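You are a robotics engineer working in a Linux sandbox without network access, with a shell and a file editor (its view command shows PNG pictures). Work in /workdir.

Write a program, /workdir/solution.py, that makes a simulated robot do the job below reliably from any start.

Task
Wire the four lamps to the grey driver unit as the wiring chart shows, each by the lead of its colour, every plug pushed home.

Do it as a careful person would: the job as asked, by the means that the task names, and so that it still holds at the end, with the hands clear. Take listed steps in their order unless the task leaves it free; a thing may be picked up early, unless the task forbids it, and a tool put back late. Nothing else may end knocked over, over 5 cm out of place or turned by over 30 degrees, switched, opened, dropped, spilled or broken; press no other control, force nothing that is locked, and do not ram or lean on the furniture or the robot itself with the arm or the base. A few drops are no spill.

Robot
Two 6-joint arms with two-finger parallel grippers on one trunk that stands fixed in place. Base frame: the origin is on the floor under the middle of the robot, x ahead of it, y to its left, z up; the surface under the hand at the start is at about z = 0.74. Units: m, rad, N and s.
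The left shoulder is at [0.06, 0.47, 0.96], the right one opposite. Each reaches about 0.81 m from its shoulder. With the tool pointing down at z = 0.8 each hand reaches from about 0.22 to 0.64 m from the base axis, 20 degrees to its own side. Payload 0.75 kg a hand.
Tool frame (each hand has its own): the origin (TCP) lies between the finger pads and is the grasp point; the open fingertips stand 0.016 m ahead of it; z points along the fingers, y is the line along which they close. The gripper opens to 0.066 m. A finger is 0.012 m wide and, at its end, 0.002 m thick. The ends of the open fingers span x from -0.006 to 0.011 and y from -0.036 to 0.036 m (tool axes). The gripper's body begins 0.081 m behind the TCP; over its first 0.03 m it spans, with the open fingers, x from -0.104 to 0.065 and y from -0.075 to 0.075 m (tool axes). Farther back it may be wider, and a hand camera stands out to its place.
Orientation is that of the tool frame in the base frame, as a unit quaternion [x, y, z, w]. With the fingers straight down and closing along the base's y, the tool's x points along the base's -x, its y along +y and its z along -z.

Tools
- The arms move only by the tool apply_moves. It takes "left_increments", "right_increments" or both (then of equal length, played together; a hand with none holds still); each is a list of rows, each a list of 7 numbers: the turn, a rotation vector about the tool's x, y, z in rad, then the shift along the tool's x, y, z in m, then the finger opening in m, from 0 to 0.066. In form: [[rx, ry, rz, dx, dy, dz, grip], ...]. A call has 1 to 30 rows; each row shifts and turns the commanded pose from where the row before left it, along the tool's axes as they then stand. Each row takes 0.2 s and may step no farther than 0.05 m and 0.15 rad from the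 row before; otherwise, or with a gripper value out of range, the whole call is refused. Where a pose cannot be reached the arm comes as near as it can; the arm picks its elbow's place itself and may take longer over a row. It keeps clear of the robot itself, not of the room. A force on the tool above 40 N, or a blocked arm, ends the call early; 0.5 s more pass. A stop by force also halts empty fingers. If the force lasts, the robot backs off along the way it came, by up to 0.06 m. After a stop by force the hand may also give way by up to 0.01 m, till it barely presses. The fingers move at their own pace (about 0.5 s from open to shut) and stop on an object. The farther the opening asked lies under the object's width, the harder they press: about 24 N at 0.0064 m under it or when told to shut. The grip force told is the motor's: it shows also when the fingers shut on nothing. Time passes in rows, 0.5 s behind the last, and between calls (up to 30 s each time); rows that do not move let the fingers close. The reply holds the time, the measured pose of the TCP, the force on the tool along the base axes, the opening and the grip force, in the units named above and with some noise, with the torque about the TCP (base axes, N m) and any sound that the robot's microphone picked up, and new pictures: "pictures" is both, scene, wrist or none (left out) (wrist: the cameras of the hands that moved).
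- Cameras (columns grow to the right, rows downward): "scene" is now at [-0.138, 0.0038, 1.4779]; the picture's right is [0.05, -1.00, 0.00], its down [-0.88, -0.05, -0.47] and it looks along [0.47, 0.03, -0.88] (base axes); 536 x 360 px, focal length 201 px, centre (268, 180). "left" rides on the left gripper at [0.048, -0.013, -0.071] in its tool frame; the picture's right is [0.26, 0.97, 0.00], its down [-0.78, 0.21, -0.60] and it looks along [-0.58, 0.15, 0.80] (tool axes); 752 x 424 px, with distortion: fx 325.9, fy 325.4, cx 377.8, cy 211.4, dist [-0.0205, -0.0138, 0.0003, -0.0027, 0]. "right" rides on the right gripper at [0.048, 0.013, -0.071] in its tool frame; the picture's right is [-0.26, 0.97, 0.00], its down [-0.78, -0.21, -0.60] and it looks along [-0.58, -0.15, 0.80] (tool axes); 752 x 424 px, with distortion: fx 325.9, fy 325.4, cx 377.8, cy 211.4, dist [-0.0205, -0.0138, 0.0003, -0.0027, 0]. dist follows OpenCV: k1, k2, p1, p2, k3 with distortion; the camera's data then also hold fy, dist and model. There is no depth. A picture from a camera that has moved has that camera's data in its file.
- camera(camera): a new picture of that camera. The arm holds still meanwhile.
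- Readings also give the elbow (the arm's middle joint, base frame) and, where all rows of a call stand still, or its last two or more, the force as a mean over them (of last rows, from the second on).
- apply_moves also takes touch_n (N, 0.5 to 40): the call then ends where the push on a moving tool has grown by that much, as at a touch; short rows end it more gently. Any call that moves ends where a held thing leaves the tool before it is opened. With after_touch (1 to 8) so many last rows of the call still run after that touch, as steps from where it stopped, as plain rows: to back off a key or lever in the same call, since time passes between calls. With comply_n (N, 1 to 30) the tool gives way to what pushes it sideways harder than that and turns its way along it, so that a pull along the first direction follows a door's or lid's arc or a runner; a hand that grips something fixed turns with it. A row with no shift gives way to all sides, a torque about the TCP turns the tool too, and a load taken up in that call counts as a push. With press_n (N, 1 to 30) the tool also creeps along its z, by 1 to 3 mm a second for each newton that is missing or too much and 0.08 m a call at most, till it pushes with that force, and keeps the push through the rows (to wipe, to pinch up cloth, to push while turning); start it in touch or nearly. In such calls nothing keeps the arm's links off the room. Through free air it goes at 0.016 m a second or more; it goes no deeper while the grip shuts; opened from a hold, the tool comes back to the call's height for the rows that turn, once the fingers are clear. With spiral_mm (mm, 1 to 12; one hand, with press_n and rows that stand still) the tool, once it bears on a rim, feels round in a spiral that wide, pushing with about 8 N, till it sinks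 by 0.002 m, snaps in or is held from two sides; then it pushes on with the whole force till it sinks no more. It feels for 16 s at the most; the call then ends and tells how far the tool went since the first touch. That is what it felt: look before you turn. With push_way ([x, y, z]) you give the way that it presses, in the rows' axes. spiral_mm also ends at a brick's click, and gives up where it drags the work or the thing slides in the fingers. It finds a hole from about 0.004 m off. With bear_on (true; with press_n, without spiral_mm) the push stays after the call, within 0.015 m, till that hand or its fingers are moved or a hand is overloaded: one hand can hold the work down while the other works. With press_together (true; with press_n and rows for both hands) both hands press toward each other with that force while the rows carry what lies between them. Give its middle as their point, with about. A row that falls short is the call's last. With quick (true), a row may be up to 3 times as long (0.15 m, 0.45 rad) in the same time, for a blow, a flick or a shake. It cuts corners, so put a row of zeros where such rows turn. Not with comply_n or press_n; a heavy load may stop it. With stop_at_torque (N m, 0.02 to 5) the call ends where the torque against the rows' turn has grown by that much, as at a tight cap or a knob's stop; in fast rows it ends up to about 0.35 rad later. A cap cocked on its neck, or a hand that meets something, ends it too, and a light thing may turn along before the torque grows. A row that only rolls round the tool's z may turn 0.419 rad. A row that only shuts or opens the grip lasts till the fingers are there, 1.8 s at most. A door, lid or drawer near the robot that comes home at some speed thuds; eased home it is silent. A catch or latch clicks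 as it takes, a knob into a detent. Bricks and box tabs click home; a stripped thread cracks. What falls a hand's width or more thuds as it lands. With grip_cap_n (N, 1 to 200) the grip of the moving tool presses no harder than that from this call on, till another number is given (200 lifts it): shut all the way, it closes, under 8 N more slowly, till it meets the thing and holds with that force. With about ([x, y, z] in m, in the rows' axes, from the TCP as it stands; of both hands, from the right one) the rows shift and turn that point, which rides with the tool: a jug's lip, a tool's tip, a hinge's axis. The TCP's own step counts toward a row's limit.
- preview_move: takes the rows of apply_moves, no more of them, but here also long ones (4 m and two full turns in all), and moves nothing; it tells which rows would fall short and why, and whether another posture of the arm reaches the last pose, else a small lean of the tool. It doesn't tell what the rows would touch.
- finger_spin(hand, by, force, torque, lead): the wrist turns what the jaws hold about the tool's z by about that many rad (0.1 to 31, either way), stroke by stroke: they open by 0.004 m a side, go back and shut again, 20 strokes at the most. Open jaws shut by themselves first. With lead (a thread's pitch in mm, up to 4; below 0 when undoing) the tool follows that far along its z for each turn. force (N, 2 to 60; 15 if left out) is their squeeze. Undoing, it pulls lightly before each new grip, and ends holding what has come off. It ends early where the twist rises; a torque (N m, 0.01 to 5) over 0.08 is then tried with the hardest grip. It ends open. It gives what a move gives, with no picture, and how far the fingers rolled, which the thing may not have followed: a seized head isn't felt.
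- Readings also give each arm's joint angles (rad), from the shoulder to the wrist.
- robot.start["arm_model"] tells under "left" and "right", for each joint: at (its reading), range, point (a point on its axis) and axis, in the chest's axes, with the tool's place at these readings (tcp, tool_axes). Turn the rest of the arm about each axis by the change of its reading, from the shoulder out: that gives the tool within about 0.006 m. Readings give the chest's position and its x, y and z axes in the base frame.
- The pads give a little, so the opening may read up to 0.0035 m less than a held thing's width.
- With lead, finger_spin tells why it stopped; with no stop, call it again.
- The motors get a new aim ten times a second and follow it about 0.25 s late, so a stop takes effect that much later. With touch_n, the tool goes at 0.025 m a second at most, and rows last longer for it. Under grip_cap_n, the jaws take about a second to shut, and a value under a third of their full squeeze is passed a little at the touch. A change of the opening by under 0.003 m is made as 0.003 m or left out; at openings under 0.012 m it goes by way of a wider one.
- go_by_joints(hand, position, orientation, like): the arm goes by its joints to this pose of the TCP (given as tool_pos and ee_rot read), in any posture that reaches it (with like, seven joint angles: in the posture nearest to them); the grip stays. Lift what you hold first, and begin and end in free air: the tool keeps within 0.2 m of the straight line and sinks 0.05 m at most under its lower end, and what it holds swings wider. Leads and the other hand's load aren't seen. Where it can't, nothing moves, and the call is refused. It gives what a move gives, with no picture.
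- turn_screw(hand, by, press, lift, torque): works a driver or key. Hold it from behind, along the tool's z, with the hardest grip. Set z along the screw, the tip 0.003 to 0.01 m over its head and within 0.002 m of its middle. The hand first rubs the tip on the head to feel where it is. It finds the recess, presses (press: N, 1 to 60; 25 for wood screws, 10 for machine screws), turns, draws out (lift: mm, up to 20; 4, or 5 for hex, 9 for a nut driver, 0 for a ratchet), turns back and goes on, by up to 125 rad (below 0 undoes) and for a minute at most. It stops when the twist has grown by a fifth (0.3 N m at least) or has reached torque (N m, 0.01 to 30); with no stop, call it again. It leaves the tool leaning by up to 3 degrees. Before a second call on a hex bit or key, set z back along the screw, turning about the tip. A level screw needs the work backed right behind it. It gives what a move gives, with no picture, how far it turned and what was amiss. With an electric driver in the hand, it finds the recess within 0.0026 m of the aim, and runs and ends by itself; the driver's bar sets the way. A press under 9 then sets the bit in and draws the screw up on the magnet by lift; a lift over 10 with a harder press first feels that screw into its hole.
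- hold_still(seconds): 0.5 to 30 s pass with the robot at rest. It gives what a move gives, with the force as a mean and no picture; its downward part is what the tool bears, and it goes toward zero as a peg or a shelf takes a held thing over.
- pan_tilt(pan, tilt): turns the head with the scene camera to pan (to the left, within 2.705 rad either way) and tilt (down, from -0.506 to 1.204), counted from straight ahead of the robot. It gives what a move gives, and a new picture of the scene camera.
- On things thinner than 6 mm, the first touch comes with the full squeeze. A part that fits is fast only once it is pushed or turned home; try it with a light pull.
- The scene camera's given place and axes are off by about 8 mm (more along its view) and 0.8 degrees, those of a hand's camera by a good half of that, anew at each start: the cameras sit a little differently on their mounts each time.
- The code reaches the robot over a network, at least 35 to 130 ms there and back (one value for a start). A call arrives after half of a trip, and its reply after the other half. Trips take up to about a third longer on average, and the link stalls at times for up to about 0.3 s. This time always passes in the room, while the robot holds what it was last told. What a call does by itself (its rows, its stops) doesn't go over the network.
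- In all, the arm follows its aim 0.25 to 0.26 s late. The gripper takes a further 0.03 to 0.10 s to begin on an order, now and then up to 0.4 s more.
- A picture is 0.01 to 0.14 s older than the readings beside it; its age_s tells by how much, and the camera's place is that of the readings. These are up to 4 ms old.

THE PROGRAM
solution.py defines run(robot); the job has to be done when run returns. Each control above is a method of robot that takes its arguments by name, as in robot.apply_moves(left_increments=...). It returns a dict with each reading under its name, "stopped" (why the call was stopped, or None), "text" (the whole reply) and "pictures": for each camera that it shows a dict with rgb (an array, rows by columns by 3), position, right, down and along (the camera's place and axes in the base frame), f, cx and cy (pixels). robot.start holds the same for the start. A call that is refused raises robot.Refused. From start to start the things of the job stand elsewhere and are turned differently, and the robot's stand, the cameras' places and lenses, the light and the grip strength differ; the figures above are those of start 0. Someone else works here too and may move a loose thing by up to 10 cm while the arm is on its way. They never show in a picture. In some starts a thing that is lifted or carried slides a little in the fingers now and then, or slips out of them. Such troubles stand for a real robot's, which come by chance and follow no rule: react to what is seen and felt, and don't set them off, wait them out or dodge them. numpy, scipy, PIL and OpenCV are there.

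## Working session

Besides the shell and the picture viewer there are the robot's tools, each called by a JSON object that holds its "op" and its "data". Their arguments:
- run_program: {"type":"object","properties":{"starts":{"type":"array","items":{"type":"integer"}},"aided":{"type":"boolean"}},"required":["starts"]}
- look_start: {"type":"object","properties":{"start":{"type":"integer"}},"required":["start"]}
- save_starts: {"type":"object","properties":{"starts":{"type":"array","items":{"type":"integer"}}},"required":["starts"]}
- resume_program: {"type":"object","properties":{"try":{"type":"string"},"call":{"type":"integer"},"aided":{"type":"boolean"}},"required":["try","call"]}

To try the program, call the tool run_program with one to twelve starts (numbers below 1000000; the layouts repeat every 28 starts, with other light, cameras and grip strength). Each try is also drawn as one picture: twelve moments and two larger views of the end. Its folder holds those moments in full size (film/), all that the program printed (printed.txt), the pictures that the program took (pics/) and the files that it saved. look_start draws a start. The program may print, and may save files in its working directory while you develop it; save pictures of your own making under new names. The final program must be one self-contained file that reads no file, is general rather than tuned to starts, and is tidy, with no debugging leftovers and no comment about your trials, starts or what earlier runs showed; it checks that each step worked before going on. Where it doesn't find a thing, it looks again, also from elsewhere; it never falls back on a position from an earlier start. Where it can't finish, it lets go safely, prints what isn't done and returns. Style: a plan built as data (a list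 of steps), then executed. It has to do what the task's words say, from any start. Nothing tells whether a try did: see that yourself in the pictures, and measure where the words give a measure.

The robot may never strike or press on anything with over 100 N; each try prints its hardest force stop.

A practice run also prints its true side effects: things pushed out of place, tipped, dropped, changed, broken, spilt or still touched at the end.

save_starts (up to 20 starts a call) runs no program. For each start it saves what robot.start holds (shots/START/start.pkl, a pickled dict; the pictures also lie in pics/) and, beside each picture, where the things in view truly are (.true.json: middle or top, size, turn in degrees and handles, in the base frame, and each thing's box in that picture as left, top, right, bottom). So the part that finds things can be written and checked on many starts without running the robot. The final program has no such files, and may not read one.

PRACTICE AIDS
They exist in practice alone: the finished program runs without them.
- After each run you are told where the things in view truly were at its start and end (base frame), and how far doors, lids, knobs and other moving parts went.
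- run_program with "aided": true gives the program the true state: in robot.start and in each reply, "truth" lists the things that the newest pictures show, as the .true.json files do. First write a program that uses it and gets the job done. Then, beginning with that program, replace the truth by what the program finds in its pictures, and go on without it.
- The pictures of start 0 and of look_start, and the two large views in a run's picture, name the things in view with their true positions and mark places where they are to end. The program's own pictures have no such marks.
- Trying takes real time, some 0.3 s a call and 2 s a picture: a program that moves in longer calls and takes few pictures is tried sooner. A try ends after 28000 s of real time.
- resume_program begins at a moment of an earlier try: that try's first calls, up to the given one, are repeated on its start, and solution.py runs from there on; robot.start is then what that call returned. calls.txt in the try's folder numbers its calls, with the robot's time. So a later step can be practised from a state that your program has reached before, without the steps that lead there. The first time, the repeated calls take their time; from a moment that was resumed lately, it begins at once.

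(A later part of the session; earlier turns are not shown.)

```bash
cd /workdir && sed -n 520,1010p solution.py
```

```text
        """The plug in the frame of a tool at this pose."""
        return Plug(self.colour, (self.middle - p) @ R, R.T @ self.axes, self.match)

    def in_room(self, p, R):
        """Where a held plug is when the tool has this pose."""
        return Plug(self.colour, p + R @ self.middle, R @ self.axes, self.match)

    def tool_pose(self, goal):
        """The tool pose that puts a held plug in the goal's place."""
        R = goal.axes @ self.axes.T
        return goal.middle - R @ self.middle, R


def tint(colours, name):
    """A linear measure of one lead colour: 1 on the lead, 0 on the table in any light."""
    way = np.array(COLOURS[name]) - np.mean(COLOURS[name])
    return colours @ (way / (way @ way))


def colour_shares(colours):
    """For each lead colour, how surely each pixel has it."""
    chroma = colours - colours.mean(-1, keepdims=True)
    strength = np.linalg.norm(chroma, axis=-1) + 1e-6
    shares = {}
    for name, colour in COLOURS.items():
        alike = chroma @ unit(np.array(colour) - np.mean(colour)) / strength
        vivid = tint(colours, name) * max(colour) / (colours.max(-1) + 0.02)
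        low, high = (0.72, 0.88) if name == "yellow" else (0.35, 0.6)  # the table's tape is a paler yellow
        shares[name] = (np.clip((alike - 0.85) / 0.08, 0, 1) * np.clip((vivid - low) / (high - low), 0, 1)
                        * np.clip(strength / 0.06 - 1, 0, 1)).astype(np.float32)
    return shares


class TableMap:
    """The table from above, put together from views."""

    STEP = 1.25 * MM

    def __init__(self, views, corner, size, blockers=()):
        self.corner = corner
        self.grid = plane_grid(corner, -EY, -EX, np.round(np.array(size) / self.STEP).astype(int), self.STEP)
        total, weights = 0.0, 0.0
        for view in views:
            free = view.free(4, [view.finger(1), view.finger(-1), *blockers])
            inset = cv2.distanceTransform(np.pad(free, 1), cv2.DIST_L2, 3)[1:-1, 1:-1]
            rays = view.position - self.grid
            distance = np.linalg.norm(rays, axis=2)
            weight = (view.sample(np.minimum(inset / 30, 1), self.grid) * rays[..., 2] / distance ** 2) ** 6
            total = total + weight[..., None] * view.sample(view.colours, self.grid)
            weights = weights + weight
        self.seen = weights > 1e-9
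        self.colours = (total / np.maximum(weights, 1e-12)[..., None]).astype(np.float32)
        self.shares = {name: share * self.seen for name, share in colour_shares(self.colours).items()}

    def read(self, image, points):
        """An image of the map's size, read under a grid of points."""
        pixels = ((self.corner - points)[..., 1::-1] / self.STEP).astype(np.float32)
        return cv2.remap(image.astype(np.float32), pixels, None, cv2.INTER_LINEAR)

    def plugs(self, colour):
        """Places that look like a plug of this colour, best first."""
        own = self.shares[colour]
        others = np.max([share for name, share in self.shares.items() if name != colour], 0)
        spots = np.argwhere(cv2.blur(own + 0.6 * others, (7, 7)) * (cv2.blur(own, (11, 11)) > 0.2) > 0.6)
        rows, columns = spots[::len(spots) // 8000 + 1].T
        own, others = (np.lib.stride_tricks.sliding_window_view(np.pad(share, 22), (45, 45))[rows, columns]
                       .reshape(-1, 45 * 45) for share in (own, others))
        left, ahead = (values.reshape(-1, 1) for values in np.meshgrid(*[np.arange(22, -23, -1) * self.STEP / MM] * 2))
        headings = np.radians(np.arange(0, 360, 10))
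        x = ahead * np.cos(headings) + left * np.sin(headings)
        y = np.abs(left * np.cos(headings) - ahead * np.sin(headings))
        body, boot, sides, front = (area / area.sum(0) for area in (
            (np.abs(x - 1.5) < 13) & (y < 6), (np.abs(x + 18) < 6) & (y < 3),
            (np.abs(x + 2) < 20) & (np.abs(y - 11.5) < 2.5), (np.abs(x - 22) < 4) & (y < 7)))
        scores = (own + 0.4 * others) @ (0.8 * body + 0.2 * boot) - own @ (0.7 * sides + 0.5 * front)
        found = []
        while len(found) < 4 and scores.size and scores.max() > 0.55:
            k, heading = np.unravel_index(scores.argmax(), scores.shape)
            found.append(Plug(colour, self.grid[rows[k], columns[k]], turn(EZ * headings[heading]), scores.max()))
            scores[np.hypot(rows - rows[k], columns - columns[k]) < 0.022 / self.STEP] = 0
        return found

    def cable(self, plug):
        """Places along the cable behind a plug, a centimetre apart, each turned toward the plug."""
        at, heading = plug.points(BOOT[:, 0].min() * EX), np.radians(plug.heading)
        bends = np.radians([0, 8, -8, 16, -16, 24, -24, 32, -32, 40, -40])
        for _ in range(16):
            ways = np.c_[np.cos(heading + bends), np.sin(heading + bends), 0 * bends]
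            rays = at - ways[:, None] * np.linspace(0.003, 0.016, 9)[:, None]
            scores = self.read(self.shares[plug.colour], rays).mean(1)
            if scores.max() < 0.3:
                return
            at, heading = at - 0.01 * ways[scores.argmax()], heading + bends[scores.argmax()]
            yield Plug(plug.colour, at, turn(EZ * heading))

    def middle_of(self, colour):
        """How far ahead the middle of a lead lies."""
        ahead = self.grid[self.shares[colour] > 0.5][:, 0]
        return np.median(ahead) if ahead.size else 0.0


def outline(plug, view):
    """Points of the plug's shape on its outline in the view, with their pixels and outward normals."""
    shapes = BODY, BOOT
    projected = [view.project(plug.points(shape)).astype(np.float32) for shape in shapes]
    hulls = [cv2.convexHull(pixels, returnPoints=False)[:, 0] for pixels in projected]
    parts = []
    for shape, pixels, hull, other in zip(shapes, projected, hulls, (projected[1][hulls[1]], projected[0][hulls[0]])):
        ring = np.r_[hull, hull[0]]
        edges = np.diff(pixels[ring], axis=0)
        run = np.r_[0, np.cumsum(np.linalg.norm(edges, axis=1))]
        at = np.arange(0, run[-1], max(2.0, run[-1] / 400))
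        points = np.array([np.interp(at, run, values) for values in shape[ring].T]).T
        spots = view.project(plug.points(points))
        normals = unit(edges[np.searchsorted(run, at, "right") - 1][:, ::-1] * [1, -1])
        normals *= np.sign(np.sum(normals * (spots - pixels.mean(0)), 1))[:, None]
        keep = np.array([cv2.pointPolygonTest(other, tuple(spot), True) < -1.5 for spot in spots.tolist()], bool)
        keep &= points[:, 0] > BOOT[:, 0].min() + 1.5 * MM
        parts.append((points[keep], spots[keep], normals[keep]))
    return [np.concatenate(part) for part in zip(*parts)]


def find_edges(image, spots, normals, reach):
    """How far along each normal the colour ends, and how clear that end is (0 to 1)."""
    offsets = np.arange(-reach - 3, reach + 3.1, 0.5)
    pixels = (spots[:, None] + offsets[:, None] * normals[:, None]).astype(np.float32)
    profile = cv2.remap(image, pixels, None, cv2.INTER_LINEAR, borderMode=cv2.BORDER_REPLICATE)
    count = len(offsets) - 12
    inner, outer = (sum(profile[:, k:k + count] for k in ks) / 3 for ks in ((1, 2, 3), (9, 10, 11)))
    merit = (inner - outer) * (1 - 0.4 * (offsets[6:-6] / reach) ** 2) - 0.3 * np.maximum(outer, 0)
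    rows, best = np.arange(len(spots)), merit.argmax(1)
    inner, outer = inner[rows, best], outer[rows, best]
    fall = np.maximum(inner - outer, 1e-3)
    window = profile[rows[:, None], best[:, None] + np.arange(2, 11)]
    covered = np.clip((window - outer[:, None]) / fall[:, None], 0, 1).sum(1)
    return offsets[best + 6] + 0.5 * covered - 2.25, np.clip((fall - 0.08) / 0.2, 0, 1)


def fit_plug(guess, views, spread, held=False):
    """Fit a plug's outline to the views; spread tells how far it may lie from the guess."""
    images = [cv2.GaussianBlur(tint(view.colours, guess.colour).astype(np.float32), (0, 0), 0.7) for view in views]
    # A held plug lies in front of the finger that is farther from the camera.
    masks = [np.pad(view.free(2, [view.finger(-view.arm.side)] if held else None)[4:-4, 4:-4], 4)
             for view in views]
    change, match = np.zeros(6), 0.0
    for reach in (9, 7, 5, 4, 3, 2.5, 2.5):
        plug, slopes, gaps, clear, count = guess.moved(change), [], [], [], 0
        for view, image, mask in zip(views, images, masks):
            points, spots, normals = outline(plug, view)
            shown = view.sample(mask, plug.points(points)[None])[0] > 0.99 if len(points) else []
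            if np.sum(shown) < 8:
                continue
            points, spots, normals, count = points[shown], spots[shown], normals[shown], count + shown.sum()
            size = np.clip(0.1 / np.linalg.norm(plug.middle - view.position), 0.5, 1)
            gap, weight = find_edges(image, spots, normals, max(2.5, round(reach * size)))
            gaps.append(gap)
            clear.append(weight)
            slopes.append(np.array([np.sum((view.project(guess.moved(change + nudge).points(points)) - spots)
                                           * normals, 1) / 0.01 for nudge in 0.01 * np.diag(spread)]).T)
        if count < 20:
            return Plug(guess.colour, plug.middle, plug.axes)
        slopes, gaps, clear = (np.concatenate(part) for part in (slopes, gaps, clear))
        step = np.zeros(6)
        for _ in range(4):
            weights = clear / (1 + ((gaps - slopes @ step) / (0.3 * reach)) ** 2) ** 2
            weighted = slopes.T * weights
            step = np.linalg.solve(weighted @ slopes + np.eye(6), weighted @ gaps - change / spread)
        change = np.clip(change + step * spread, -3.5 * spread, 3.5 * spread)
        match = float(np.mean((clear > 0.3) * np.exp(-((gaps - slopes @ step) / 1.5) ** 2)))
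    plug = guess.moved(change)
    plug.match = match
    return plug


def best_fit(guess, views, spread, changes, held=False):
    """The best fit from a guess and, unless that fit is good, from changes of the guess."""
    best = fit_plug(guess, views, spread, held)
    for change in changes:
        if best.match < 0.85:
            best = max(best, fit_plug(guess.moved(np.array(change)), views, spread, held), key=lambda plug: plug.match)
    return best


def colour_balance(views, rig):
    """The bare table's colour in one camera's views, and a gamma that undoes the paling of an overexposed one."""
    def median(grid):
        return np.median(np.concatenate([colours[seen] for colours, seen in (view.unwarp(grid) for view in views)]), 0)

    table = median(plane_grid(rig.middle + [-0.04, 0.25, -SOCKET_HEIGHT], -EY, -EX, (100, 48), 0.005))
    driver = median(plane_grid(rig.middle + 0.045 * rig.leftward + 0.008 * EZ, -rig.leftward, -EZ, (30, 6), 0.003))
    excess = np.clip(driver.mean() / DRIVER_SHADE / 255, 1.0, 1.8)
    return table, float(np.log(LEAD_SHADE) / np.log(LEAD_SHADE * excess))


# -------------------------------------------------------- the wiring chart

CHART_UP = unit(np.array([0.58, 0.0, 1.0]))
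CHART_FOOT = np.array([0.1565, 0.0, 0.0185])  # from the middle of the sockets
CHART_ROWS = (0.215, 0.156, 0.098, 0.039)  # how far up the board each coloured bar lies


def read_chart(rig, views):
    """The lead colour that the chart gives each socket, or None if it is not all legible."""
    def character(names, place, height):
        scores = dict.fromkeys(names, 0.0)
        for name, view in itertools.product(names, views):
            if unit(place - view.position) @ view.axes[:, 2] > 0.6:
                ink = -glyph(name, height / MM, (round(1.05 * height / MM), round(1.4 * height / MM)), 0.9)
                score, _ = search_plane(view, place, -rig.leftward, -CHART_UP, ink, MM, 0.016)
                scores[name] = max(scores[name], score)
        best = max(scores, key=scores.get)
        return best if scores[best] > 0.8 else None

    def bar(place):
        grid = plane_grid(place + 0.07 * rig.leftward + 0.008 * CHART_UP, -rig.leftward, -CHART_UP, (70, 8), 2 * MM)
        amounts = dict.fromkeys(COLOURS, 0.0)
        for view in views:
            for name, share in colour_shares(view.sample(view.colours, grid)).items():
                amounts[name] += (share * view.unwarp(grid)[1]).sum()
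        best = max(amounts, key=amounts.get)
        return best if amounts[best] > max(30, 0.7 * sum(amounts.values())) else None

    wiring = {}
    for rise in CHART_ROWS:
        middle = rig.middle + rig.axes @ (CHART_FOOT + rise * CHART_UP)
        line = middle + 0.008 * CHART_UP
        colour = bar(middle)
        wiring[character("ABCD", line + 0.094 * rig.leftward, 0.0125)] = colour
        wiring[character("1234", line - 0.179 * rig.leftward, 0.017)] = colour
    return wiring if set(wiring) == set(SOCKETS) and set(wiring.values()) == set(COLOURS) else None


# ------------------------------------------------------ choosing the next move

def block(low, high, step=16):
    """Points that fill a box; corners and step in millimetres."""
    return MM * np.array(list(itertools.product(
        *[np.linspace(a, b, int(np.ceil((b - a) / step)) + 1) for a, b in zip(low, high)])))


# The hand in the tool frame: finger rail, camera, motor and wrist; and one finger, from tip to root.
HAND = np.concatenate([block((-22, -78, -98), (22, 78, -73)), block((45, -25, -93), (67, 25, -72)),
                       block((-118, -30, -140), (-65, 30, -92)), block((-40, -40, -230), (40, 40, -130), 40)])
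WEDGE = np.concatenate([(1 - share) * FINGER[:4] + share * block((-27, 0, -50), (27, 22, -50), 60)[[2, 3, 0, 1]]
                        for share in np.linspace(0, 1, 12)])
PINCH = MM * np.array([2.0, 0.0, 10.5])  # where the pads meet the axis of a plug lying on the table
FINGERTIPS = FINGER[:4].mean(0) * [1, 0, 1]
HOVER_OPENING = 0.042  # wide enough to show a plug between the fingers
DRAG, CARRY, CLEAR = 0.04, 0.075, 0.13  # the tool's height above the table: with a cable, with a plug, empty
SET_ASIDE = 3.5  # the cost of a move that only brings a plug to a better place
CROWDED = 6.0  # the cost of reaching past a seated plug or into a wired lead's loop
OUT_OF_TURN = 10.0  # the cost of passing over a lead
LEAD = 0.365  # how far a plug's middle can get from the socket that holds its other end
SURE = 0.56  # the least match of a plug that is surely there
STAND_EDGE, STAND_TOP = 0.185, 0.835  # the robot's own stand, which borders the table


def finger_points(p, R, opening):
    one = WEDGE + EY * opening / 2
    return p + np.r_[one, one * [1, -1, 1]] @ R.T


def seat(rig, socket, colour, spin=0.0, pitch=0.0):
    """A plug pushed home in a socket, spun about its pin and pitched by so many degrees."""
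    axes = rig.axes @ turn(EY * np.radians(pitch)) @ turn(EX * np.radians(spin))
    return Plug(colour, rig.socket(socket) - (PIN_TIP - PIN_LENGTH) * axes[:, 0], axes)


def strain(arm, p, R):
    """A cost for a pose that stretches the arm, which blurs its sense of force."""
    return (max(0.0, np.linalg.norm(arm.stretch(p, R)) - 0.52) / 0.06) ** 2


class Room:
    """What the hands have to keep clear of, as boxes in the rig's frame."""

    def __init__(self, rig, seated, reach=REACH - 0.014):
        self.rig, self.seated, self.reach = rig, seated, reach
        boxes = [((0, -0.08, 0), (0.12, 0.08, 0.035))]
        boxes += [((0, y - 0.03, 0), (0.08, y + 0.03, 0.055)) for name, y in SOCKETS.items() if name.isdigit()]
        boxes += [((-0.013, -0.235, 0), (0, 0.235, 0.003 - SOCKET_HEIGHT))]
        boxes += [((-0.04, SOCKETS[name] - PLUG_HALF, 0), (0, SOCKETS[name] + PLUG_HALF, PLUG_HALF)) for name in seated]
        self.low, self.high = np.array(boxes).transpose(1, 0, 2)
        self.low[:, 2] = -1.0
        self.low[len(boxes) - len(seated):, 2] = -PLUG_HALF

    def clearance(self, points):
        local = ((points - self.rig.middle) @ self.rig.axes)[:, None]
        stand = np.maximum(points[:, 0] - STAND_EDGE, points[:, 2] - STAND_TOP)
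        return min(np.maximum(self.low - local, local - self.high).max(2).min(), stand.min())

    def crowded(self, points):
        """Whether any of the points lies under a seated plug or the stiff first stretch of its cable."""
        ahead, left, up = ((points - self.rig.middle) @ self.rig.axes).T
        return any(((ahead > -0.07) & (np.abs(left - SOCKETS[name]) < 0.007) & (up < 0.003)).any()
                   for name in self.seated)

    def allows(self, arm, p, R, opening):
        """Whether the hand can take this pose."""
        if np.linalg.norm(arm.stretch(p, R)) > self.reach:
            return False
        body = p + HAND @ R.T
        return (self.clearance(finger_points(p, R, opening)) > 0.002 and self.clearance(body) > 0.008
                and body[:, 2].min() > self.rig.table + 0.015 and arm.posture(p, R) is not None)

    def delivers(self, arm, held, socket, goal):
        """Whether the hand can bring a held plug to its goal, in a socket or on the table."""
        p, R = held.tool_pose(goal)
        before = p + (0.025 * (EZ - self.rig.inward) if socket else 0.04 * EZ)
        return self.allows(arm, p, R, 0.022) and self.allows(arm, before, R, 0.014)

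    def seating(self, arm, held, socket):
        """The easiest way for this hand to put the held plug in the socket, or None."""
        options = []
        for spin, pitch in itertools.product((0, 12, -12, 24, -24, 33, -33), (0, 3, -3, 6, -6)):
            goal = seat(self.rig, socket, held.colour, spin, pitch)
            options.append(((spin / 22) ** 2 + (pitch / 3) ** 2 + strain(arm, *held.tool_pose(goal)), goal))
        options.sort(key=lambda option: option[0])
        return next((goal for _, goal in options if self.delivers(arm, held, socket, goal)), None)


@dataclass(eq=False)
class Grasp:
    """A way to take a lying plug; angles in degrees."""
    arm: Arm
    plug: Plug
    spot: np.ndarray  # what the fingers close on, in the plug's frame
    twist: float
    tilt: float
    roll: float
    opening: float
    cost: float

    @property
    def by_body(self):
        return self.spot[0] > -0.012

    @property
    def by_cable(self):
        return self.spot[0] < -0.025

    def pose(self, table):
        """The tool's pose with the fingertips on the table, equally far from the spot."""
        R = attitude(self.plug.heading + self.twist, self.tilt, self.roll)
        across = unit(R[:, 1] * [1, 1, 0])
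        p = self.plug.points(self.spot) - R @ PINCH - across * (across @ R @ (FINGERTIPS - PINCH))
        return p + EZ * (table - finger_points(p, R, self.opening)[:, 2].min()), R

    def approach(self, table):
        """The poses on the way down; from the last the camera shows the plug just before it is taken."""
        p, R = self.pose(table)
        p = p - attitude(self.plug.heading + self.twist, 0, self.roll) @ [-0.02, 0.0, 0.036]
        return (self.arm.within_reach(p + 0.06 * EZ, R), R), (p, R)

    def trailing(self, distance):
        """The plug in line with the pinched cable, so far from the pinch."""
        axes = turn(EZ * np.radians(self.plug.heading + self.twist))
        return Plug(self.plug.colour, self.plug.points(self.spot) + distance * axes[:, 0], axes)

    def held(self, p, R, squared=True):
        """The plug in the tool frame; the pads may square it or hold it by two edges."""
        if self.by_cable:
            return self.trailing(np.linalg.norm(self.spot)).in_tool(p, R)
        axes = attitude(0, self.tilt, 0 if squared else self.roll).T
        return Plug(self.plug.colour, (self.plug.middle - p) @ R * [1, 0, 1], axes)


@dataclass(eq=False)
class Move:
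    """One plug's way to a socket or, with no socket, to a better place on the table."""
    kind: str
    grasp: Grasp
    held: Plug  # in the tool frame
    goal: Plug
    socket: str = None
    cost: float = 0.0
    trail: np.ndarray = None  # how the joints trail their command as the hand nears the socket

    @property
    def arm(self):
        return self.grasp.arm


class Chooser:
    """Finds the most promising move for the plugs as they lie."""

    def __init__(self, arms, rig, wiring, seated, table_map, setbacks):
        self.arms, self.rig, self.wiring, self.seated = arms, rig, wiring, seated
        self.map, self.setbacks, self.room = table_map, setbacks, Room(rig, seated)
        # One lead is finished before the next, from the rig backward, so that none is pulled from under a wired one.
        self.order = sorted((colour for colour in COLOURS if len(self.anchors(colour)) < 2),
                            key=lambda colour: (-len(self.anchors(colour)), -table_map.middle_of(colour)))

    def pair(self, colour):
        """A lead's two sockets, the right one first."""
        return sorted((name for name in self.wiring if self.wiring[name] == colour), key=SOCKETS.get)

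    def anchors(self, colour):
        return [self.rig.socket(name) for name in self.pair(colour) if name in self.seated]

    def choose(self, plugs):
        """The next move. A lead's awkward end goes first, before the other end drags it off or hems it in."""
        move = self.best(plugs)
        if move and move.socket:
            first = move.grasp.plug
            other = self.best([plug for plug in plugs if plug.colour == first.colour and plug is not first])
            if other and other.socket != move.socket:
                under_row = Room(self.rig, SOCKETS).crowded(other.grasp.plug.points(BODY))
                if other.cost < move.cost + (CROWDED if under_row else SET_ASIDE * bool(other.socket)):
                    return other
        return move

    def best(self, plugs):
        grasps = sorted((grasp for plug in plugs for grasp in self.grasps(plug)), key=lambda grasp: grasp.cost)
        seats, places = {plug: self.seats(plug) for plug in plugs}, functools.cache(self.places)
        asides, best = {}, None
        for grasp in grasps:
            if best and grasp.cost >= best.cost:
                break
            arm, (p, R) = grasp.arm, grasp.pose(self.rig.table)
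            held, effort = grasp.held(p, R), grasp.cost + 0.5 * strain(arm, p, R)
            effort += CROWDED * self.room.crowded(np.r_[finger_points(p, R, grasp.opening), finger_points(p, R, 0.0)])
            goals = [(cost + strain(arm, *held.tool_pose(goal)), socket, goal)
                     for cost, socket, goal in seats[grasp.plug] if grasp.tilt >= 20 and grasp.by_body]
            if not best or effort + SET_ASIDE < best.cost:
                key = grasp.plug, *grasp.spot
                if key not in asides:
                    asides[key] = list(self.asides(grasp, places(grasp.plug)))
                goals += asides[key]
            goals = sorted((goal for goal in goals if not best or effort + goal[0] < best.cost),
                           key=lambda goal: goal[0])
            if goals and self.open_to(grasp):
                best = next((Move("plug in" if socket else "set aside", grasp, held, goal, socket, effort + cost)
                             for cost, socket, goal in goals if self.room.delivers(arm, held, socket, goal)), best)
        return best

    def open_to(self, grasp):
        """Whether the hand can come down for a grasp and lift the plug."""
        (p, R), (above, hover) = grasp.pose(self.rig.table), grasp.approach(self.rig.table)
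        poses = (p, R, grasp.opening), (*hover, HOVER_OPENING), (p + 0.06 * EZ, R, grasp.opening)
        return all(self.room.allows(grasp.arm, *pose) for pose in poses) and grasp.arm.posture(*above) is not None

    def loops_round(self, colour, point):
        """The colours of the other wired leads that pass between a point and the robot."""
        grid = plane_grid(point + [-0.008, 0.006, 0], -EY, -EX, (13, 200), MM)
        return [other for other, share in self.map.shares.items()
                if other != colour and self.anchors(other) and self.map.read(share, grid).sum() > 20]

    def seats(self, plug):
        """The free sockets for a plug, as (cost, socket, goal)."""
        pair = self.pair(plug.colour)
        free = [name for name in pair if name not in self.seated]
        loops = [self.pair(colour) for colour in self.loops_round(plug.colour, plug.middle)]
        options = []
        for name, spin in itertools.product(free, (0, 12, -12, 24, -24)):
            twisted = len(free) > 1 and name != pair[int(plug.axes[1, 0] > 0)]
            hooked = any(not SOCKETS[right] < SOCKETS[name] < SOCKETS[left] for right, left in loops)
            options.append((2.0 * twisted + CROWDED * hooked + (spin / 22) ** 2, name,
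                            seat(self.rig, name, plug.colour, spin)))
        return options

    def asides(self, grasp, places):
        """The places for a grasp to set its plug aside, as (cost, None, goal). A cable is drawn out lengthwise."""
        colour, length = grasp.plug.colour, max(np.linalg.norm(grasp.spot), 0.025)
        nearest, rate = (grasp.trailing(-0.035), 12) if grasp.by_cable else (grasp.plug, 3)
        effort = SET_ASIDE + CROWDED * bool(self.loops_round(colour, grasp.plug.points(grasp.spot)))
        for cost, goal in places:
            pinch = goal.points(-length * EX)
            if all(np.linalg.norm(pinch - anchor) + length < LEAD for anchor in self.anchors(colour)):
                swing = np.arccos(np.clip(goal.axes[:, 0] @ nearest.axes[:, 0], -1, 1))
                yield effort + cost + rate * np.linalg.norm(goal.middle - nearest.middle) + 0.4 * swing, None, goal

    def places(self, plug):
        """Clear places on the table from which a plug can go straight to a socket, as (cost, goal)."""
        taken = np.max([share for colour, share in self.map.shares.items() if colour != plug.colour], 0) > 0.5
        room = cv2.distanceTransform((~taken).astype(np.uint8), cv2.DIST_L2, 3) * self.map.STEP
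        typical = Plug(plug.colour, PINCH, attitude(0, 30).T)
        able = [arm for arm in self.arms
                if any(self.room.delivers(arm, typical, socket, goal) for _, socket, goal in self.seats(plug))]
        options = []
        for x, y, heading in itertools.product((0.29, 0.33, 0.37, 0.41), np.arange(-0.24, 0.25, 0.03),
                                               range(-90, 91, 30)):
            goal = Plug(plug.colour, np.array([x, self.rig.middle[1] + y, self.rig.table + PLUG_HALF]),
                        turn(EZ * np.radians(heading)))
            reached = any(np.linalg.norm(arm.stretch(*typical.tool_pose(goal))) < REACH - 0.036 for arm in able)
            if reached and np.linalg.norm(goal.middle - plug.middle) > 0.04:
                gap = self.map.read(room, goal.points(np.linspace(-0.02, 0.025, 7)[:, None] * EX)[None]).min()
                looped = bool(self.loops_round(plug.colour, goal.middle))
                options.append((50 * max(0.0, 0.03 - gap) + 3.0 * looped, goal))
        return options
```

```bash
cd /workdir && sed -n 1010,1500p solution.py
```

```text
    def holds(self, plug):
        """Where a plug or its cable may be pinched, as (spot, twist, opening, cost)."""
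        if plug.match > SURE:
            for twist, along, opening in itertools.product((0, 15, -15), (-2, -6, -9, -19), (27, 21)):
                cost = abs(twist) / 30 + abs(along + 2) / 15 + 0.4 * (opening < 25) * (1 + abs(twist) / 5)
                yield along * MM * EX, twist, opening * MM, cost
        for piece in list(self.map.cable(plug))[1::2]:
            spot = (piece.middle - plug.middle) @ plug.axes
            if spot[0] < -0.03:
                yield spot, piece.heading - plug.heading, 0.024, 1.2 + 12 * np.linalg.norm(spot)

    def cover(self, colour, middle, heading):
        """Round a place on a lead: the steps ahead and to its left in mm, and how much of other cable lies there."""
        ahead, left = np.meshgrid(np.arange(-25, 26.0), np.arange(-22, 23.0))
        grid = middle + MM * np.stack([ahead, left, 0 * left], -1) @ turn(EZ * np.radians(heading)).T
        return ahead, left, np.max([self.map.read(share, grid) * (np.abs(left) > 12 if name == colour else 1)
                                    for name, share in self.map.shares.items()], 0)

    def grasps(self, plug):
        """The ways to take a plug, each with a cost for its awkwardness and for leads in the fingers' way."""
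        _, left, cover = self.cover(plug.colour, plug.middle, plug.heading)
        overlaid = 3.0 * min(cover[np.abs(left) < 7].sum() / 60, 1)
        base = (OUT_OF_TURN * self.order.index(plug.colour) + 2 * abs(plug.middle[1] - self.rig.middle[1])
                + 4 * max(0.0, 0.8 - plug.match))
        earlier = [grasp for grasp in self.setbacks if grasp.plug.colour == plug.colour]
        for spot, twist, opening, cost in self.holds(plug):
            ahead, left, cover = self.cover(plug.colour, plug.points(spot), plug.heading + twist)
            swept = np.clip((13 - np.abs(ahead)) / 6, 0, 1) * np.clip((opening / MM / 2 + 7 - np.abs(left)) / 5, 0, 1)
            cost += base + 5.0 * min((cover * swept).sum() / 60, 2)
            for arm, tilt, roll in itertools.product(self.arms, (30, 20, 10, 0), (0, 12, -12, 24, -24)):
                grasp = Grasp(arm, plug, spot, twist, tilt, roll, opening, cost + (30 - tilt) / 40 + (roll / 16) ** 2)
                grasp.cost += overlaid * (not grasp.by_cable) + sum(self.likeness(grasp, other) for other in earlier)
                if not (grasp.by_cable and abs(roll) > 12):
                    yield grasp

    @staticmethod
    def likeness(grasp, other):
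        """The cost of repeating a grasp that came to nothing."""
        if np.linalg.norm(grasp.plug.middle - other.plug.middle) > 0.02:
            return 0.2
        apart = np.linalg.norm(grasp.spot - other.spot)
        return (0.4 + 0.5 * (apart < 0.02) + 0.5 * (apart < 0.006) + 0.3 * (grasp.twist == other.twist)
                + 0.3 * (grasp.tilt == other.tilt and grasp.roll == other.roll))


# ---------------------------------------------------------------- the work

# Poses for the left hand, mirrored for the right one; angles in degrees.
PARKED = (0.30, 0.40, 1.0, 0, 0)  # x, y, z, yaw, tilt
FIRST_LOOKS = ((0.37, 0.05, 0.96, 0, 35), (0.36, 0.13, 0.93, 0, 35), (0.34, 0.0, 0.93, -15, 35))
SURVEY = ((0.33, 0.12, 1.03, -15, -25), (0.33, 0.30, 0.98, 15, -35))
CLOSE_SURVEY = ((0.33, 0.02, 0.95, 0, -15), (0.36, 0.14, 0.95, 0, 0), (0.29, 0.20, 0.95, 0, -35),
                (0.36, 0.32, 0.95, 0, -15))
# yaw, tilt, roll, distance from the labels, how far under the camera's axis, place along the row
LABEL_LOOKS = ((0, 35, 0, 0.27, 24, 0.08), (-35, 28, 0, 0.22, 0, 0.02), (-45, 30, 0, 0.17, 5, 0.14),
               (-10, 30, -22, 0.15, 0, 0.02), (0, 30, 0, 0.14, 0, 0.16), (35, 25, 0, 0.19, 0, 0.22),
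               (15, 20, -25, 0.2, 8, 0.12), (-15, 25, 20, 0.2, 0, 0.18), (0, 0, 0, 0.2, 0, 0.14),
               (-60, 35, -10, 0.24, 20, 0.05), (0, 35, 0, 0.25, -12, 0.1), (0, 42, -10, 0.27, 24, 0.06))
# How far a plug may lie from where it is expected: shifts along and turns about its own axes.
LYING = np.array([0.004, 0.004, 0.002, 0.08, 0.08, 0.15])
IN_HAND = np.array([0.003, 0.0006, 0.002, 0.04, 0.12, 0.05])
IN_SOCKET = np.array([0.004, 0.0008, 0.0008, 0.15, 0.03, 0.03])
MOST_MOVES, MOST_MISHAPS = 36, 2
EMPTY = 0.001  # an opening under which the shut fingers hold nothing


def mirrored(arm, x, y, z, yaw, tilt):
    return np.array([x, arm.side * y, z]), attitude(arm.side * yaw, tilt)


class Job:
    """The state of the work, and the steps that the plans are made of."""

    def __init__(self, robot):
        self.arms = [Arm(robot, name) for name in SIDES]
        self.rig = self.wiring = None
        self.label_views = []
        self.seated = {}  # socket: the plug that is in it
        self.pushed_again = []  # sockets, once for each further push
        self.setbacks = []  # grasps that did not end in a socket

    # -- getting ready

    def park(self, arm):
        arm.grip = OPEN
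        arm.go(mirrored(arm, *PARKED))

    def make_way(self, arm):
        """Park the other arm, unless it is parked."""
        for other in self.arms:
            if other is not arm and np.linalg.norm(other.pose[0] - mirrored(other, *PARKED)[0]) > 0.05:
                self.park(other)

    def learn_arm(self, arm):
        """Find the rig, and from its labels how far this arm and its camera are off their readings."""
        self.make_way(arm)
        for pose in FIRST_LOOKS:
            arm.go(mirrored(arm, *pose))
            view = arm.look()
            rough = spot_labels(view)
            if rough:
                break
        else:
            raise Failed("the driver and the lamps are not to be seen")
        views = [view]
        self.rig = calibrate(self.rig or rough, self.arms, self.label_views + views)
        for yaw, tilt, roll, distance, below, place in LABEL_LOOKS:
            y = np.clip(arm.side * place - 0.6 * self.rig.middle[1], -0.18, 0.18)
            p, R = viewpoint(arm, self.rig.middle + y * self.rig.leftward + LABEL_RISE * EZ,
                             attitude(arm.side * yaw, tilt, arm.side * roll), distance, below)
            if p[0] > 0.285 and p[2] > self.rig.table + 0.05 and Room(self.rig, {}).allows(arm, p, R, OPEN):
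                arm.go((p, R))
                views.append(arm.look())
                self.rig.mark_labels(views[-1], 0.012)
                self.rig = calibrate(self.rig, self.arms, self.label_views + views)
        for view in views:
            self.rig.mark_labels(view, 0.003)
        if sum(len(view.marks) for view in views) < 15:
            raise Failed(f"the {arm.name} camera shows too few labels")
        self.label_views += views
        self.rig = calibrate(self.rig, self.arms, self.label_views)
        arm.table_colour, arm.gamma = colour_balance(views, self.rig)

    def read_wiring(self):
        views = list(self.label_views)
        for arm in self.arms * 2:
            self.wiring = read_chart(self.rig, views)
            if self.wiring:
                return
            self.make_way(arm)
            for place in (-0.1, 0.0, 0.1):
                p, R = viewpoint(arm, self.rig.middle + CHART_FOOT + 0.12 * CHART_UP + place * self.rig.leftward,
                                 attitude(0, 45), 0.38 + len(views) * MM, 15)
                if arm.posture(p, R) is not None:
                    arm.go((p, R))
                    views.append(arm.look())
        raise Failed("the wiring chart cannot be read")

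    # -- finding the plugs

    def survey(self, poses):
        views = []
        for arm in sorted(self.arms, key=lambda arm: abs(arm.pose[0][1])):
            self.make_way(arm)
            arm.grip = OPEN
            for pose in poses:
                if arm.posture(*mirrored(arm, *pose)) is not None:
                    arm.go(mirrored(arm, *pose))
                    views.append(arm.look())
        return views

    def table_map(self, views):
        shapes = [plug.points(np.r_[BODY, BOOT] * [1, 1.3, 1.3]) for plug in self.seated.values()]
        return TableMap(views, np.array([0.53, 0.46, self.rig.table + PLUG_HALF]), (0.92, 0.36), shapes)

    def loose_plugs(self, maps, views, least_match):
        """The plugs that lie on the table, at most as many of a colour as it has free sockets."""
        plugs = []
        for colour in COLOURS:
            wanted = sum(self.wiring[name] == colour for name in self.wiring if name not in self.seated)
            fits = []
            for table_map in maps:
                sure = [plug.middle for plug in fits if plug.match > SURE]
                guesses = table_map.plugs(colour) if len(sure) < wanted else []
                fits += [fit_plug(guess, views, LYING) for guess in guesses
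                         if all(np.linalg.norm(guess.middle - middle) > 0.022 for middle in sure)]
            plugs += sorted((plug for plug in fits if plug.match > least_match), key=lambda plug: -plug.match)[:wanted]
        return plugs

    def next_move(self):
        """Look the table over, from more places if need be, and choose what to move."""
        views = []
        for poses, least_match in ((SURVEY, SURE), (CLOSE_SURVEY, 0.3)):
            views += self.survey(poses)
            table_map = self.table_map(views)
            singles = [self.table_map([view]) for view in views if poses is CLOSE_SURVEY]
            plugs = self.loose_plugs([table_map, *singles], views, least_match)
            move = Chooser(self.arms, self.rig, self.wiring, self.seated, table_map, self.setbacks).choose(plugs)
            if move and move.cost < OUT_OF_TURN:
                break
        if not move:
            raise Failed("no loose plug is to be found where a hand can take it")
        return move

    def further_push(self, socket):
        """The move for a plug that is not quite home: a press or, after that, out and in afresh."""
        tries = self.pushed_again.count(socket)
        kind = "press" if not tries and self.gap(socket) < 0.0045 else "plug in afresh"
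        self.pushed_again.append(socket)
        plug = self.seated.pop(socket)
        arm = max(self.arms, key=lambda arm: arm.side * plug.middle[1])
        aside = Plug(plug.colour, np.r_[self.rig.socket(socket)[:2] - 0.17 * self.rig.inward[:2],
                                        self.rig.table + PLUG_HALF], self.rig.axes)
        grasp = Grasp(arm, aside, (0, 0, -6, 3)[tries % 4] * MM * EX, 0, 30, 0, 0.027, 0.0)
        return Move(kind, grasp, grasp.held(*grasp.pose(self.rig.table)), plug, socket)

    # -- taking a plug

    def hover(self, move):
        move.arm.grip = HOVER_OPENING
        move.arm.go(*move.grasp.approach(self.rig.table))

    def look_at_plug(self, move):
        grasp = move.grasp
        if grasp.by_cable:
            return
        plug = fit_plug(grasp.plug, [move.arm.look()], LYING * [1, 1, 0.4, 1, 1, 0.7])
        if plug.match < 0.45:
            raise Failed("the plug is not where it was seen")
        grasp.plug = plug

    def reach_down(self, move):
        grasp, arm = move.grasp, move.arm
        p, R = grasp.pose(self.rig.table)
        arm.grip = grasp.opening
        arm.go((p + 0.028 * EZ, R))
        height = np.inf
        for _ in range(10):
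            before, height = height, finger_points(*arm.pose, grasp.opening)[:, 2].min() - self.rig.table
            bearing = arm.lag[2] < -0.0095 or arm.force[2] > 10
            if height < 0.0 or (bearing and min(height, before - height) < 0.004):
                break
            step = p + R @ PINCH - (arm.pose[0] + arm.pose[1] @ PINCH)
            step[2] = -min(0.0025 + 0.45 * height, 0.007) - np.clip(arm.lag[2], 0.0, height / 2)
            arm.shift(step)
        if height > 0.006:
            raise Failed("the fingers do not get down beside the plug")
        move.held = grasp.held(*arm.pose)
        if grasp.roll:
            arm.shift(-EZ * abs(R[2, 1]) * (grasp.opening / 2 - PLUG_HALF * grasp.by_body))

    def reach_into_row(self, move):
        """Set the fingers round a plug that is in its socket, coming from above and behind."""
        arm = move.arm
        p, R = move.held.tool_pose(self.seating(move))
        p = p + move.goal.middle - move.held.in_room(p, R).middle
        arm.grip = move.grasp.opening
        arm.go((arm.within_reach(p - 0.1 * R[:, 2], R), R), (p - 0.035 * R[:, 2], R), pace=0.025)
        trails = []
        for up, back in ((26, 4), (18, 6), (10, 7), (4, 7), (1, 6), (0, 4), (0, 2), (0, 0)):
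            arm.shift(p - MM * (up * R[:, 2] + back * self.rig.inward) - arm.pose[0])
            trails.append(arm.trail)
        move.trail = np.mean(trails[-3:], 0)

    def grip(self, move):
        grasp, arm = move.grasp, move.arm
        arm.set_grip(0.0)
        least, most = (0.0105, 0.013) if grasp.by_body else (EMPTY, 0.0035) if grasp.by_cable else (0.004, 0.013)
        if not least < arm.opening < most + 0.002 * (abs(grasp.roll) > 12):
            raise Failed("the fingers do not hold the plug or its cable alone")
        if arm.opening > 0.013:
            move.held.axes = grasp.held(*arm.pose, squared=False).axes

    def carry(self, move):
        """Lift the plug and bring it over its goal, keeping back from the rig."""
        grasp, arm, rig = move.grasp, move.arm, self.rig
        height, legs = rig.table + (DRAG if grasp.by_cable else CARRY), []
        for p, R in (arm.pose, grasp.held(*grasp.pose(rig.table)).tool_pose(move.goal)):
            p = p - rig.inward * max(0.0, (p - rig.middle) @ rig.inward + 0.06)
            legs.append((arm.within_reach(np.r_[p[:2], height], R), R))
        arm.go(*legs, pace=0.02)

    def find_in_hand(self, move):
        """Measure how the plug sits in the fingers now."""
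        arm = move.arm
        plug = best_fit(move.held.in_room(*arm.pose), [arm.look()], IN_HAND,
                        [(0, 0, 0, spin, 0, 0) for spin in (0.35, -0.35)] +
                        [(ahead, 0, up, 0, pitch, 0) for pitch in (0, -0.3, 0.3)
                         for ahead, up in ((0, -0.004), (0, 0.003), (0.005, 0), (-0.005, 0))], held=True)
        if arm.opening < EMPTY or plug.match < 0.3:
            raise Failed("the plug is not to be seen in the fingers")
        move.held = plug.in_tool(*arm.pose)

    def lay_down(self, move):
        arm = move.arm
        p, R = move.held.tool_pose(move.goal)
        p = p + EZ * max(0.0, self.rig.table - finger_points(p, R, 0.03)[:, 2].min())
        arm.go((arm.within_reach(p + 0.015 * EZ, R), R), pace=0.02)
        for height in (0.008, 0.004, 0.002):
            if arm.force[2] < 10:
                arm.shift(EZ * max(p[2] + height - arm.pose[0][2], -0.007))

    # -- plugging it in

    def seating(self, move):
        goal = Room(self.rig, self.seated, REACH - 0.004).seating(move.arm, move.held, move.socket)
        if not goal:
            raise Failed("the plug cannot be brought to its socket as it is held")
        return goal

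    def tip_gap(self, move, point):
        """From the tip of the held plug to a point."""
        return point - move.held.in_room(*move.arm.pose).tip

    def depth(self, move):
        """How deep the pin of the held plug is in its socket."""
        return -self.tip_gap(move, self.rig.socket(move.socket)) @ self.rig.inward

    def plug_in(self, move):
        """Push the plug home, trying round about if the pin meets the face instead of the hole."""
        for left, up in ((0, 0), (0, 0), (0, -1.5), (0, 1.5)):
            self.find_in_hand(move)
            self.set_pin(move, self.rig.socket(move.socket) + MM * (left * self.rig.leftward + up * EZ))
            if self.push(move, 35):
                return
            self.find_in_hand(move)
            if self.depth(move) > PIN_LENGTH - 0.0012:
                return
            self.draw_back(move)
        raise Failed("the pin does not go into its hole")

    def set_pin(self, move, hole):
        """Set the pin on the hole, moving only ahead and down."""
        arm, inward = move.arm, self.rig.inward
        move.goal = self.seating(move)
        p, R = move.held.tool_pose(move.goal)
        arm.go((p - 0.036 * inward + 0.012 * EZ, R), pace=0.015)
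        arm.shift(self.tip_gap(move, hole - 0.016 * inward + 0.003 * EZ))
        self.find_in_hand(move)
        trails = []
        for depth, above in ((-12, 1.5), (-9, 0.5), (-6.5, 0), (-4.5, 0), (-2.5, 0), (-0.5, 0), (1.5, 0)):
            arm.shift(self.tip_gap(move, hole + MM * (depth * inward + above * EZ)))
            trails.append(arm.trail)
        if self.depth(move) < -0.0035:
            raise Failed("something holds the plug back")
        move.trail = np.mean(trails[2:5], 0)

    def push(self, move, most):
        """Push along the pin, harder and harder; tells whether the plug was heard to snap in."""
        arm, inward = move.arm, self.rig.inward
        p, R = arm.read
        way = inward + 0.25 * unit(arm.stretch(*arm.pose) * [1, 1, 0])
        way = way / (way @ inward) - 0.25 * EZ
        snaps = arm.heard.count("snap")

        def bear(force):
            on_line = arm.chain.solve(p + inward * ((arm.read[0] - p) @ inward), R, arm.q)
            arm.bear(arm.q if on_line is None else on_line, move.trail, force * way)

        try:
            for force in range(5, most + 1, 3):
                bear(force)
                missed = force > 15 and self.depth(move) < 0.0018
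                if (missed or arm.heard.count("snap") > snaps or self.depth(move) > 0.014
                        or np.linalg.norm(arm.force) > 36.5):
                    break
            bear(0)
        except Failed:
            if arm.opening < EMPTY:
                raise
        return arm.heard.count("snap") > snaps

    def press(self, move):
        self.push(move, 20)

    def draw_back(self, move):
        """Pull the pin straight out, and the hand back from the rig."""
        arm, inward, R = move.arm, self.rig.inward, move.arm.read[1]
        way = unit(inward + 0.5 * unit(arm.stretch(*arm.pose) * [1, 1, 0]))
        for force in (10, 15, 20, 25):
            if self.depth(move) > 0.0025:
                arm.bear(arm.q, np.zeros(6), -force * way)
        arm.play(arm.rows_to(arm.read[0] + self.tip_gap(move, self.rig.socket(move.socket) - 0.035 * inward), R, 0.01))

    def let_go(self, move):
        arm = move.arm
        arm.set_grip(0.024)
        p, R = arm.pose
        arm.shift(arm.within_reach(p - 0.05 * R[:, 2], R) - p, pace=0.012)

    def rise(self, move):
        move.arm.rise_to(self.rig.table + CLEAR)

    def review(self, socket):
        """Look whether a socket has its plug, and measure the plug against the socket's label."""
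        home, label = seat(self.rig, socket, self.wiring[socket]), self.rig.label(socket)
        for arm in sorted(self.arms, key=lambda arm: abs(arm.pose[0][1])):
            p, R = viewpoint(arm, home.middle, attitude(-25 * arm.side, 10), 0.18)
            if arm.posture(p, R) is not None:
                break
        self.make_way(arm)
        arm.grip = OPEN
        arm.go((p, R))
        view = arm.look()
        score, seen = self.rig.find_label(view, socket, 0.008)
        if score > LEGIBLE:
            view.position = view.position + label - seen
        plug = best_fit(home, [view], IN_SOCKET,
                        [(-out, 0, 0, spin, 0, 0) for out in (0.0, 0.006) for spin in (0.0, 0.4, -0.4)])
        self.seated.pop(socket, None)
        if plug.match > 0.45:
            self.seated[socket] = plug

    def gap(self, socket):
        """How far the plug in a socket stands out."""
        return (seat(self.rig, socket, None).middle - self.seated[socket].middle) @ self.rig.inward

    def standing_out(self):
        """The sockets whose plug needs a further push; a slight gap waits till no more leads tug at it."""
        all_in = len(self.seated) == len(SOCKETS)
        return [socket for socket in SOCKETS if socket in self.seated
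                and self.gap(socket) > (0.0011 if all_in and socket not in self.pushed_again else 0.002)]

    def unfinished(self):
        return sorted({*SOCKETS} - {*self.seated} | {*self.standing_out()})

    # -- the whole

    def steps_for(self, move):
        take = [self.hover, self.look_at_plug, self.reach_down, self.grip, self.carry]
        return {"plug in": take + [self.plug_in, self.let_go],
                "set aside": take + [self.lay_down, self.let_go, self.rise],
                "press": [self.reach_into_row, self.grip, self.press, self.let_go],
                "plug in afresh": [self.reach_into_row, self.grip, self.draw_back, self.plug_in, self.let_go],
                }[move.kind]

    def recover(self, move, lifted):
        """After a step that failed: lay the plug back if it is in the air, and take the hand up."""
        arm = move.arm
        steps = [self.rise] if arm.grip else [self.let_go, self.rise]
        if lifted and not arm.grip and arm.opening > EMPTY and arm.pose[0][2] > self.rig.table + 0.025:
            move.goal = move.grasp.plug
            steps = [self.carry, self.lay_down] + steps
            if move.socket and np.linalg.norm(self.tip_gap(move, self.rig.socket(move.socket))) < 0.025:
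                steps = [self.draw_back] + steps
        for step in steps:
            with contextlib.suppress(Failed):
                step(move)

    def make(self, move):
        """Carry out one move and see what came of it."""
        arm = move.arm
        self.make_way(arm)
        arm.heard, done, touched = "", [], []
        try:
            for step in self.steps_for(move):
                if step in (self.plug_in, self.reach_into_row):
                    touched = [move.socket]
                step(move)
                done.append(step)
        except Failed as trouble:
            print(f"Gave up a move of the {move.held.colour} lead ({move.kind}): {trouble}.")
            self.recover(move, lifted=self.carry in done or self.draw_back in done or step == self.carry)
        pops = arm.heard.count("pop") - (move.kind == "plug in afresh")
        for socket in sorted({*touched, *(self.seated if pops > 0 else ())}, key=SOCKETS.get):
            self.review(socket)
        if move.socket not in self.seated:
            self.setbacks.append(move.grasp)

    def wire(self):
        """Move plug after plug, till a look at every socket finds them all home."""
        mishaps, in_doubt = 0, False
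        for _ in range(MOST_MOVES):
            try:
                if in_doubt or not self.unfinished():
                    for socket in SOCKETS:
                        self.review(socket)
                    if not self.unfinished():
                        return
                out, in_doubt = self.standing_out(), False
                self.make(self.further_push(out[0]) if out else self.next_move())
            except Failed as trouble:
                mishaps, in_doubt = mishaps + 1, True
                if mishaps > MOST_MISHAPS:
                    raise
                print(f"Looking everything over again: {trouble}.")
                for arm in self.arms:
                    with contextlib.suppress(Failed):
                        arm.rise_to(self.rig.table + CLEAR)
        raise Failed("too many moves came to nothing")


def run(robot):
    job = Job(robot)
    left, right = job.arms
    plan = [("find the rig with the left hand", job.learn_arm, left),
            ("find the rig with the right hand", job.learn_arm, right),
            ("read the wiring chart", job.read_wiring),
            ("wire the lamps", job.wire)]
    for name, step, *arguments in plan:
        try:
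            step(*arguments)
        except (Failed, robot.Refused) as trouble:
            print(f"Could not {name}: {trouble}. Sockets without a plug pushed home:", *job.unfinished())
            break
    for arm in job.arms:
        with contextlib.suppress(Failed, robot.Refused):
            job.park(arm)
```

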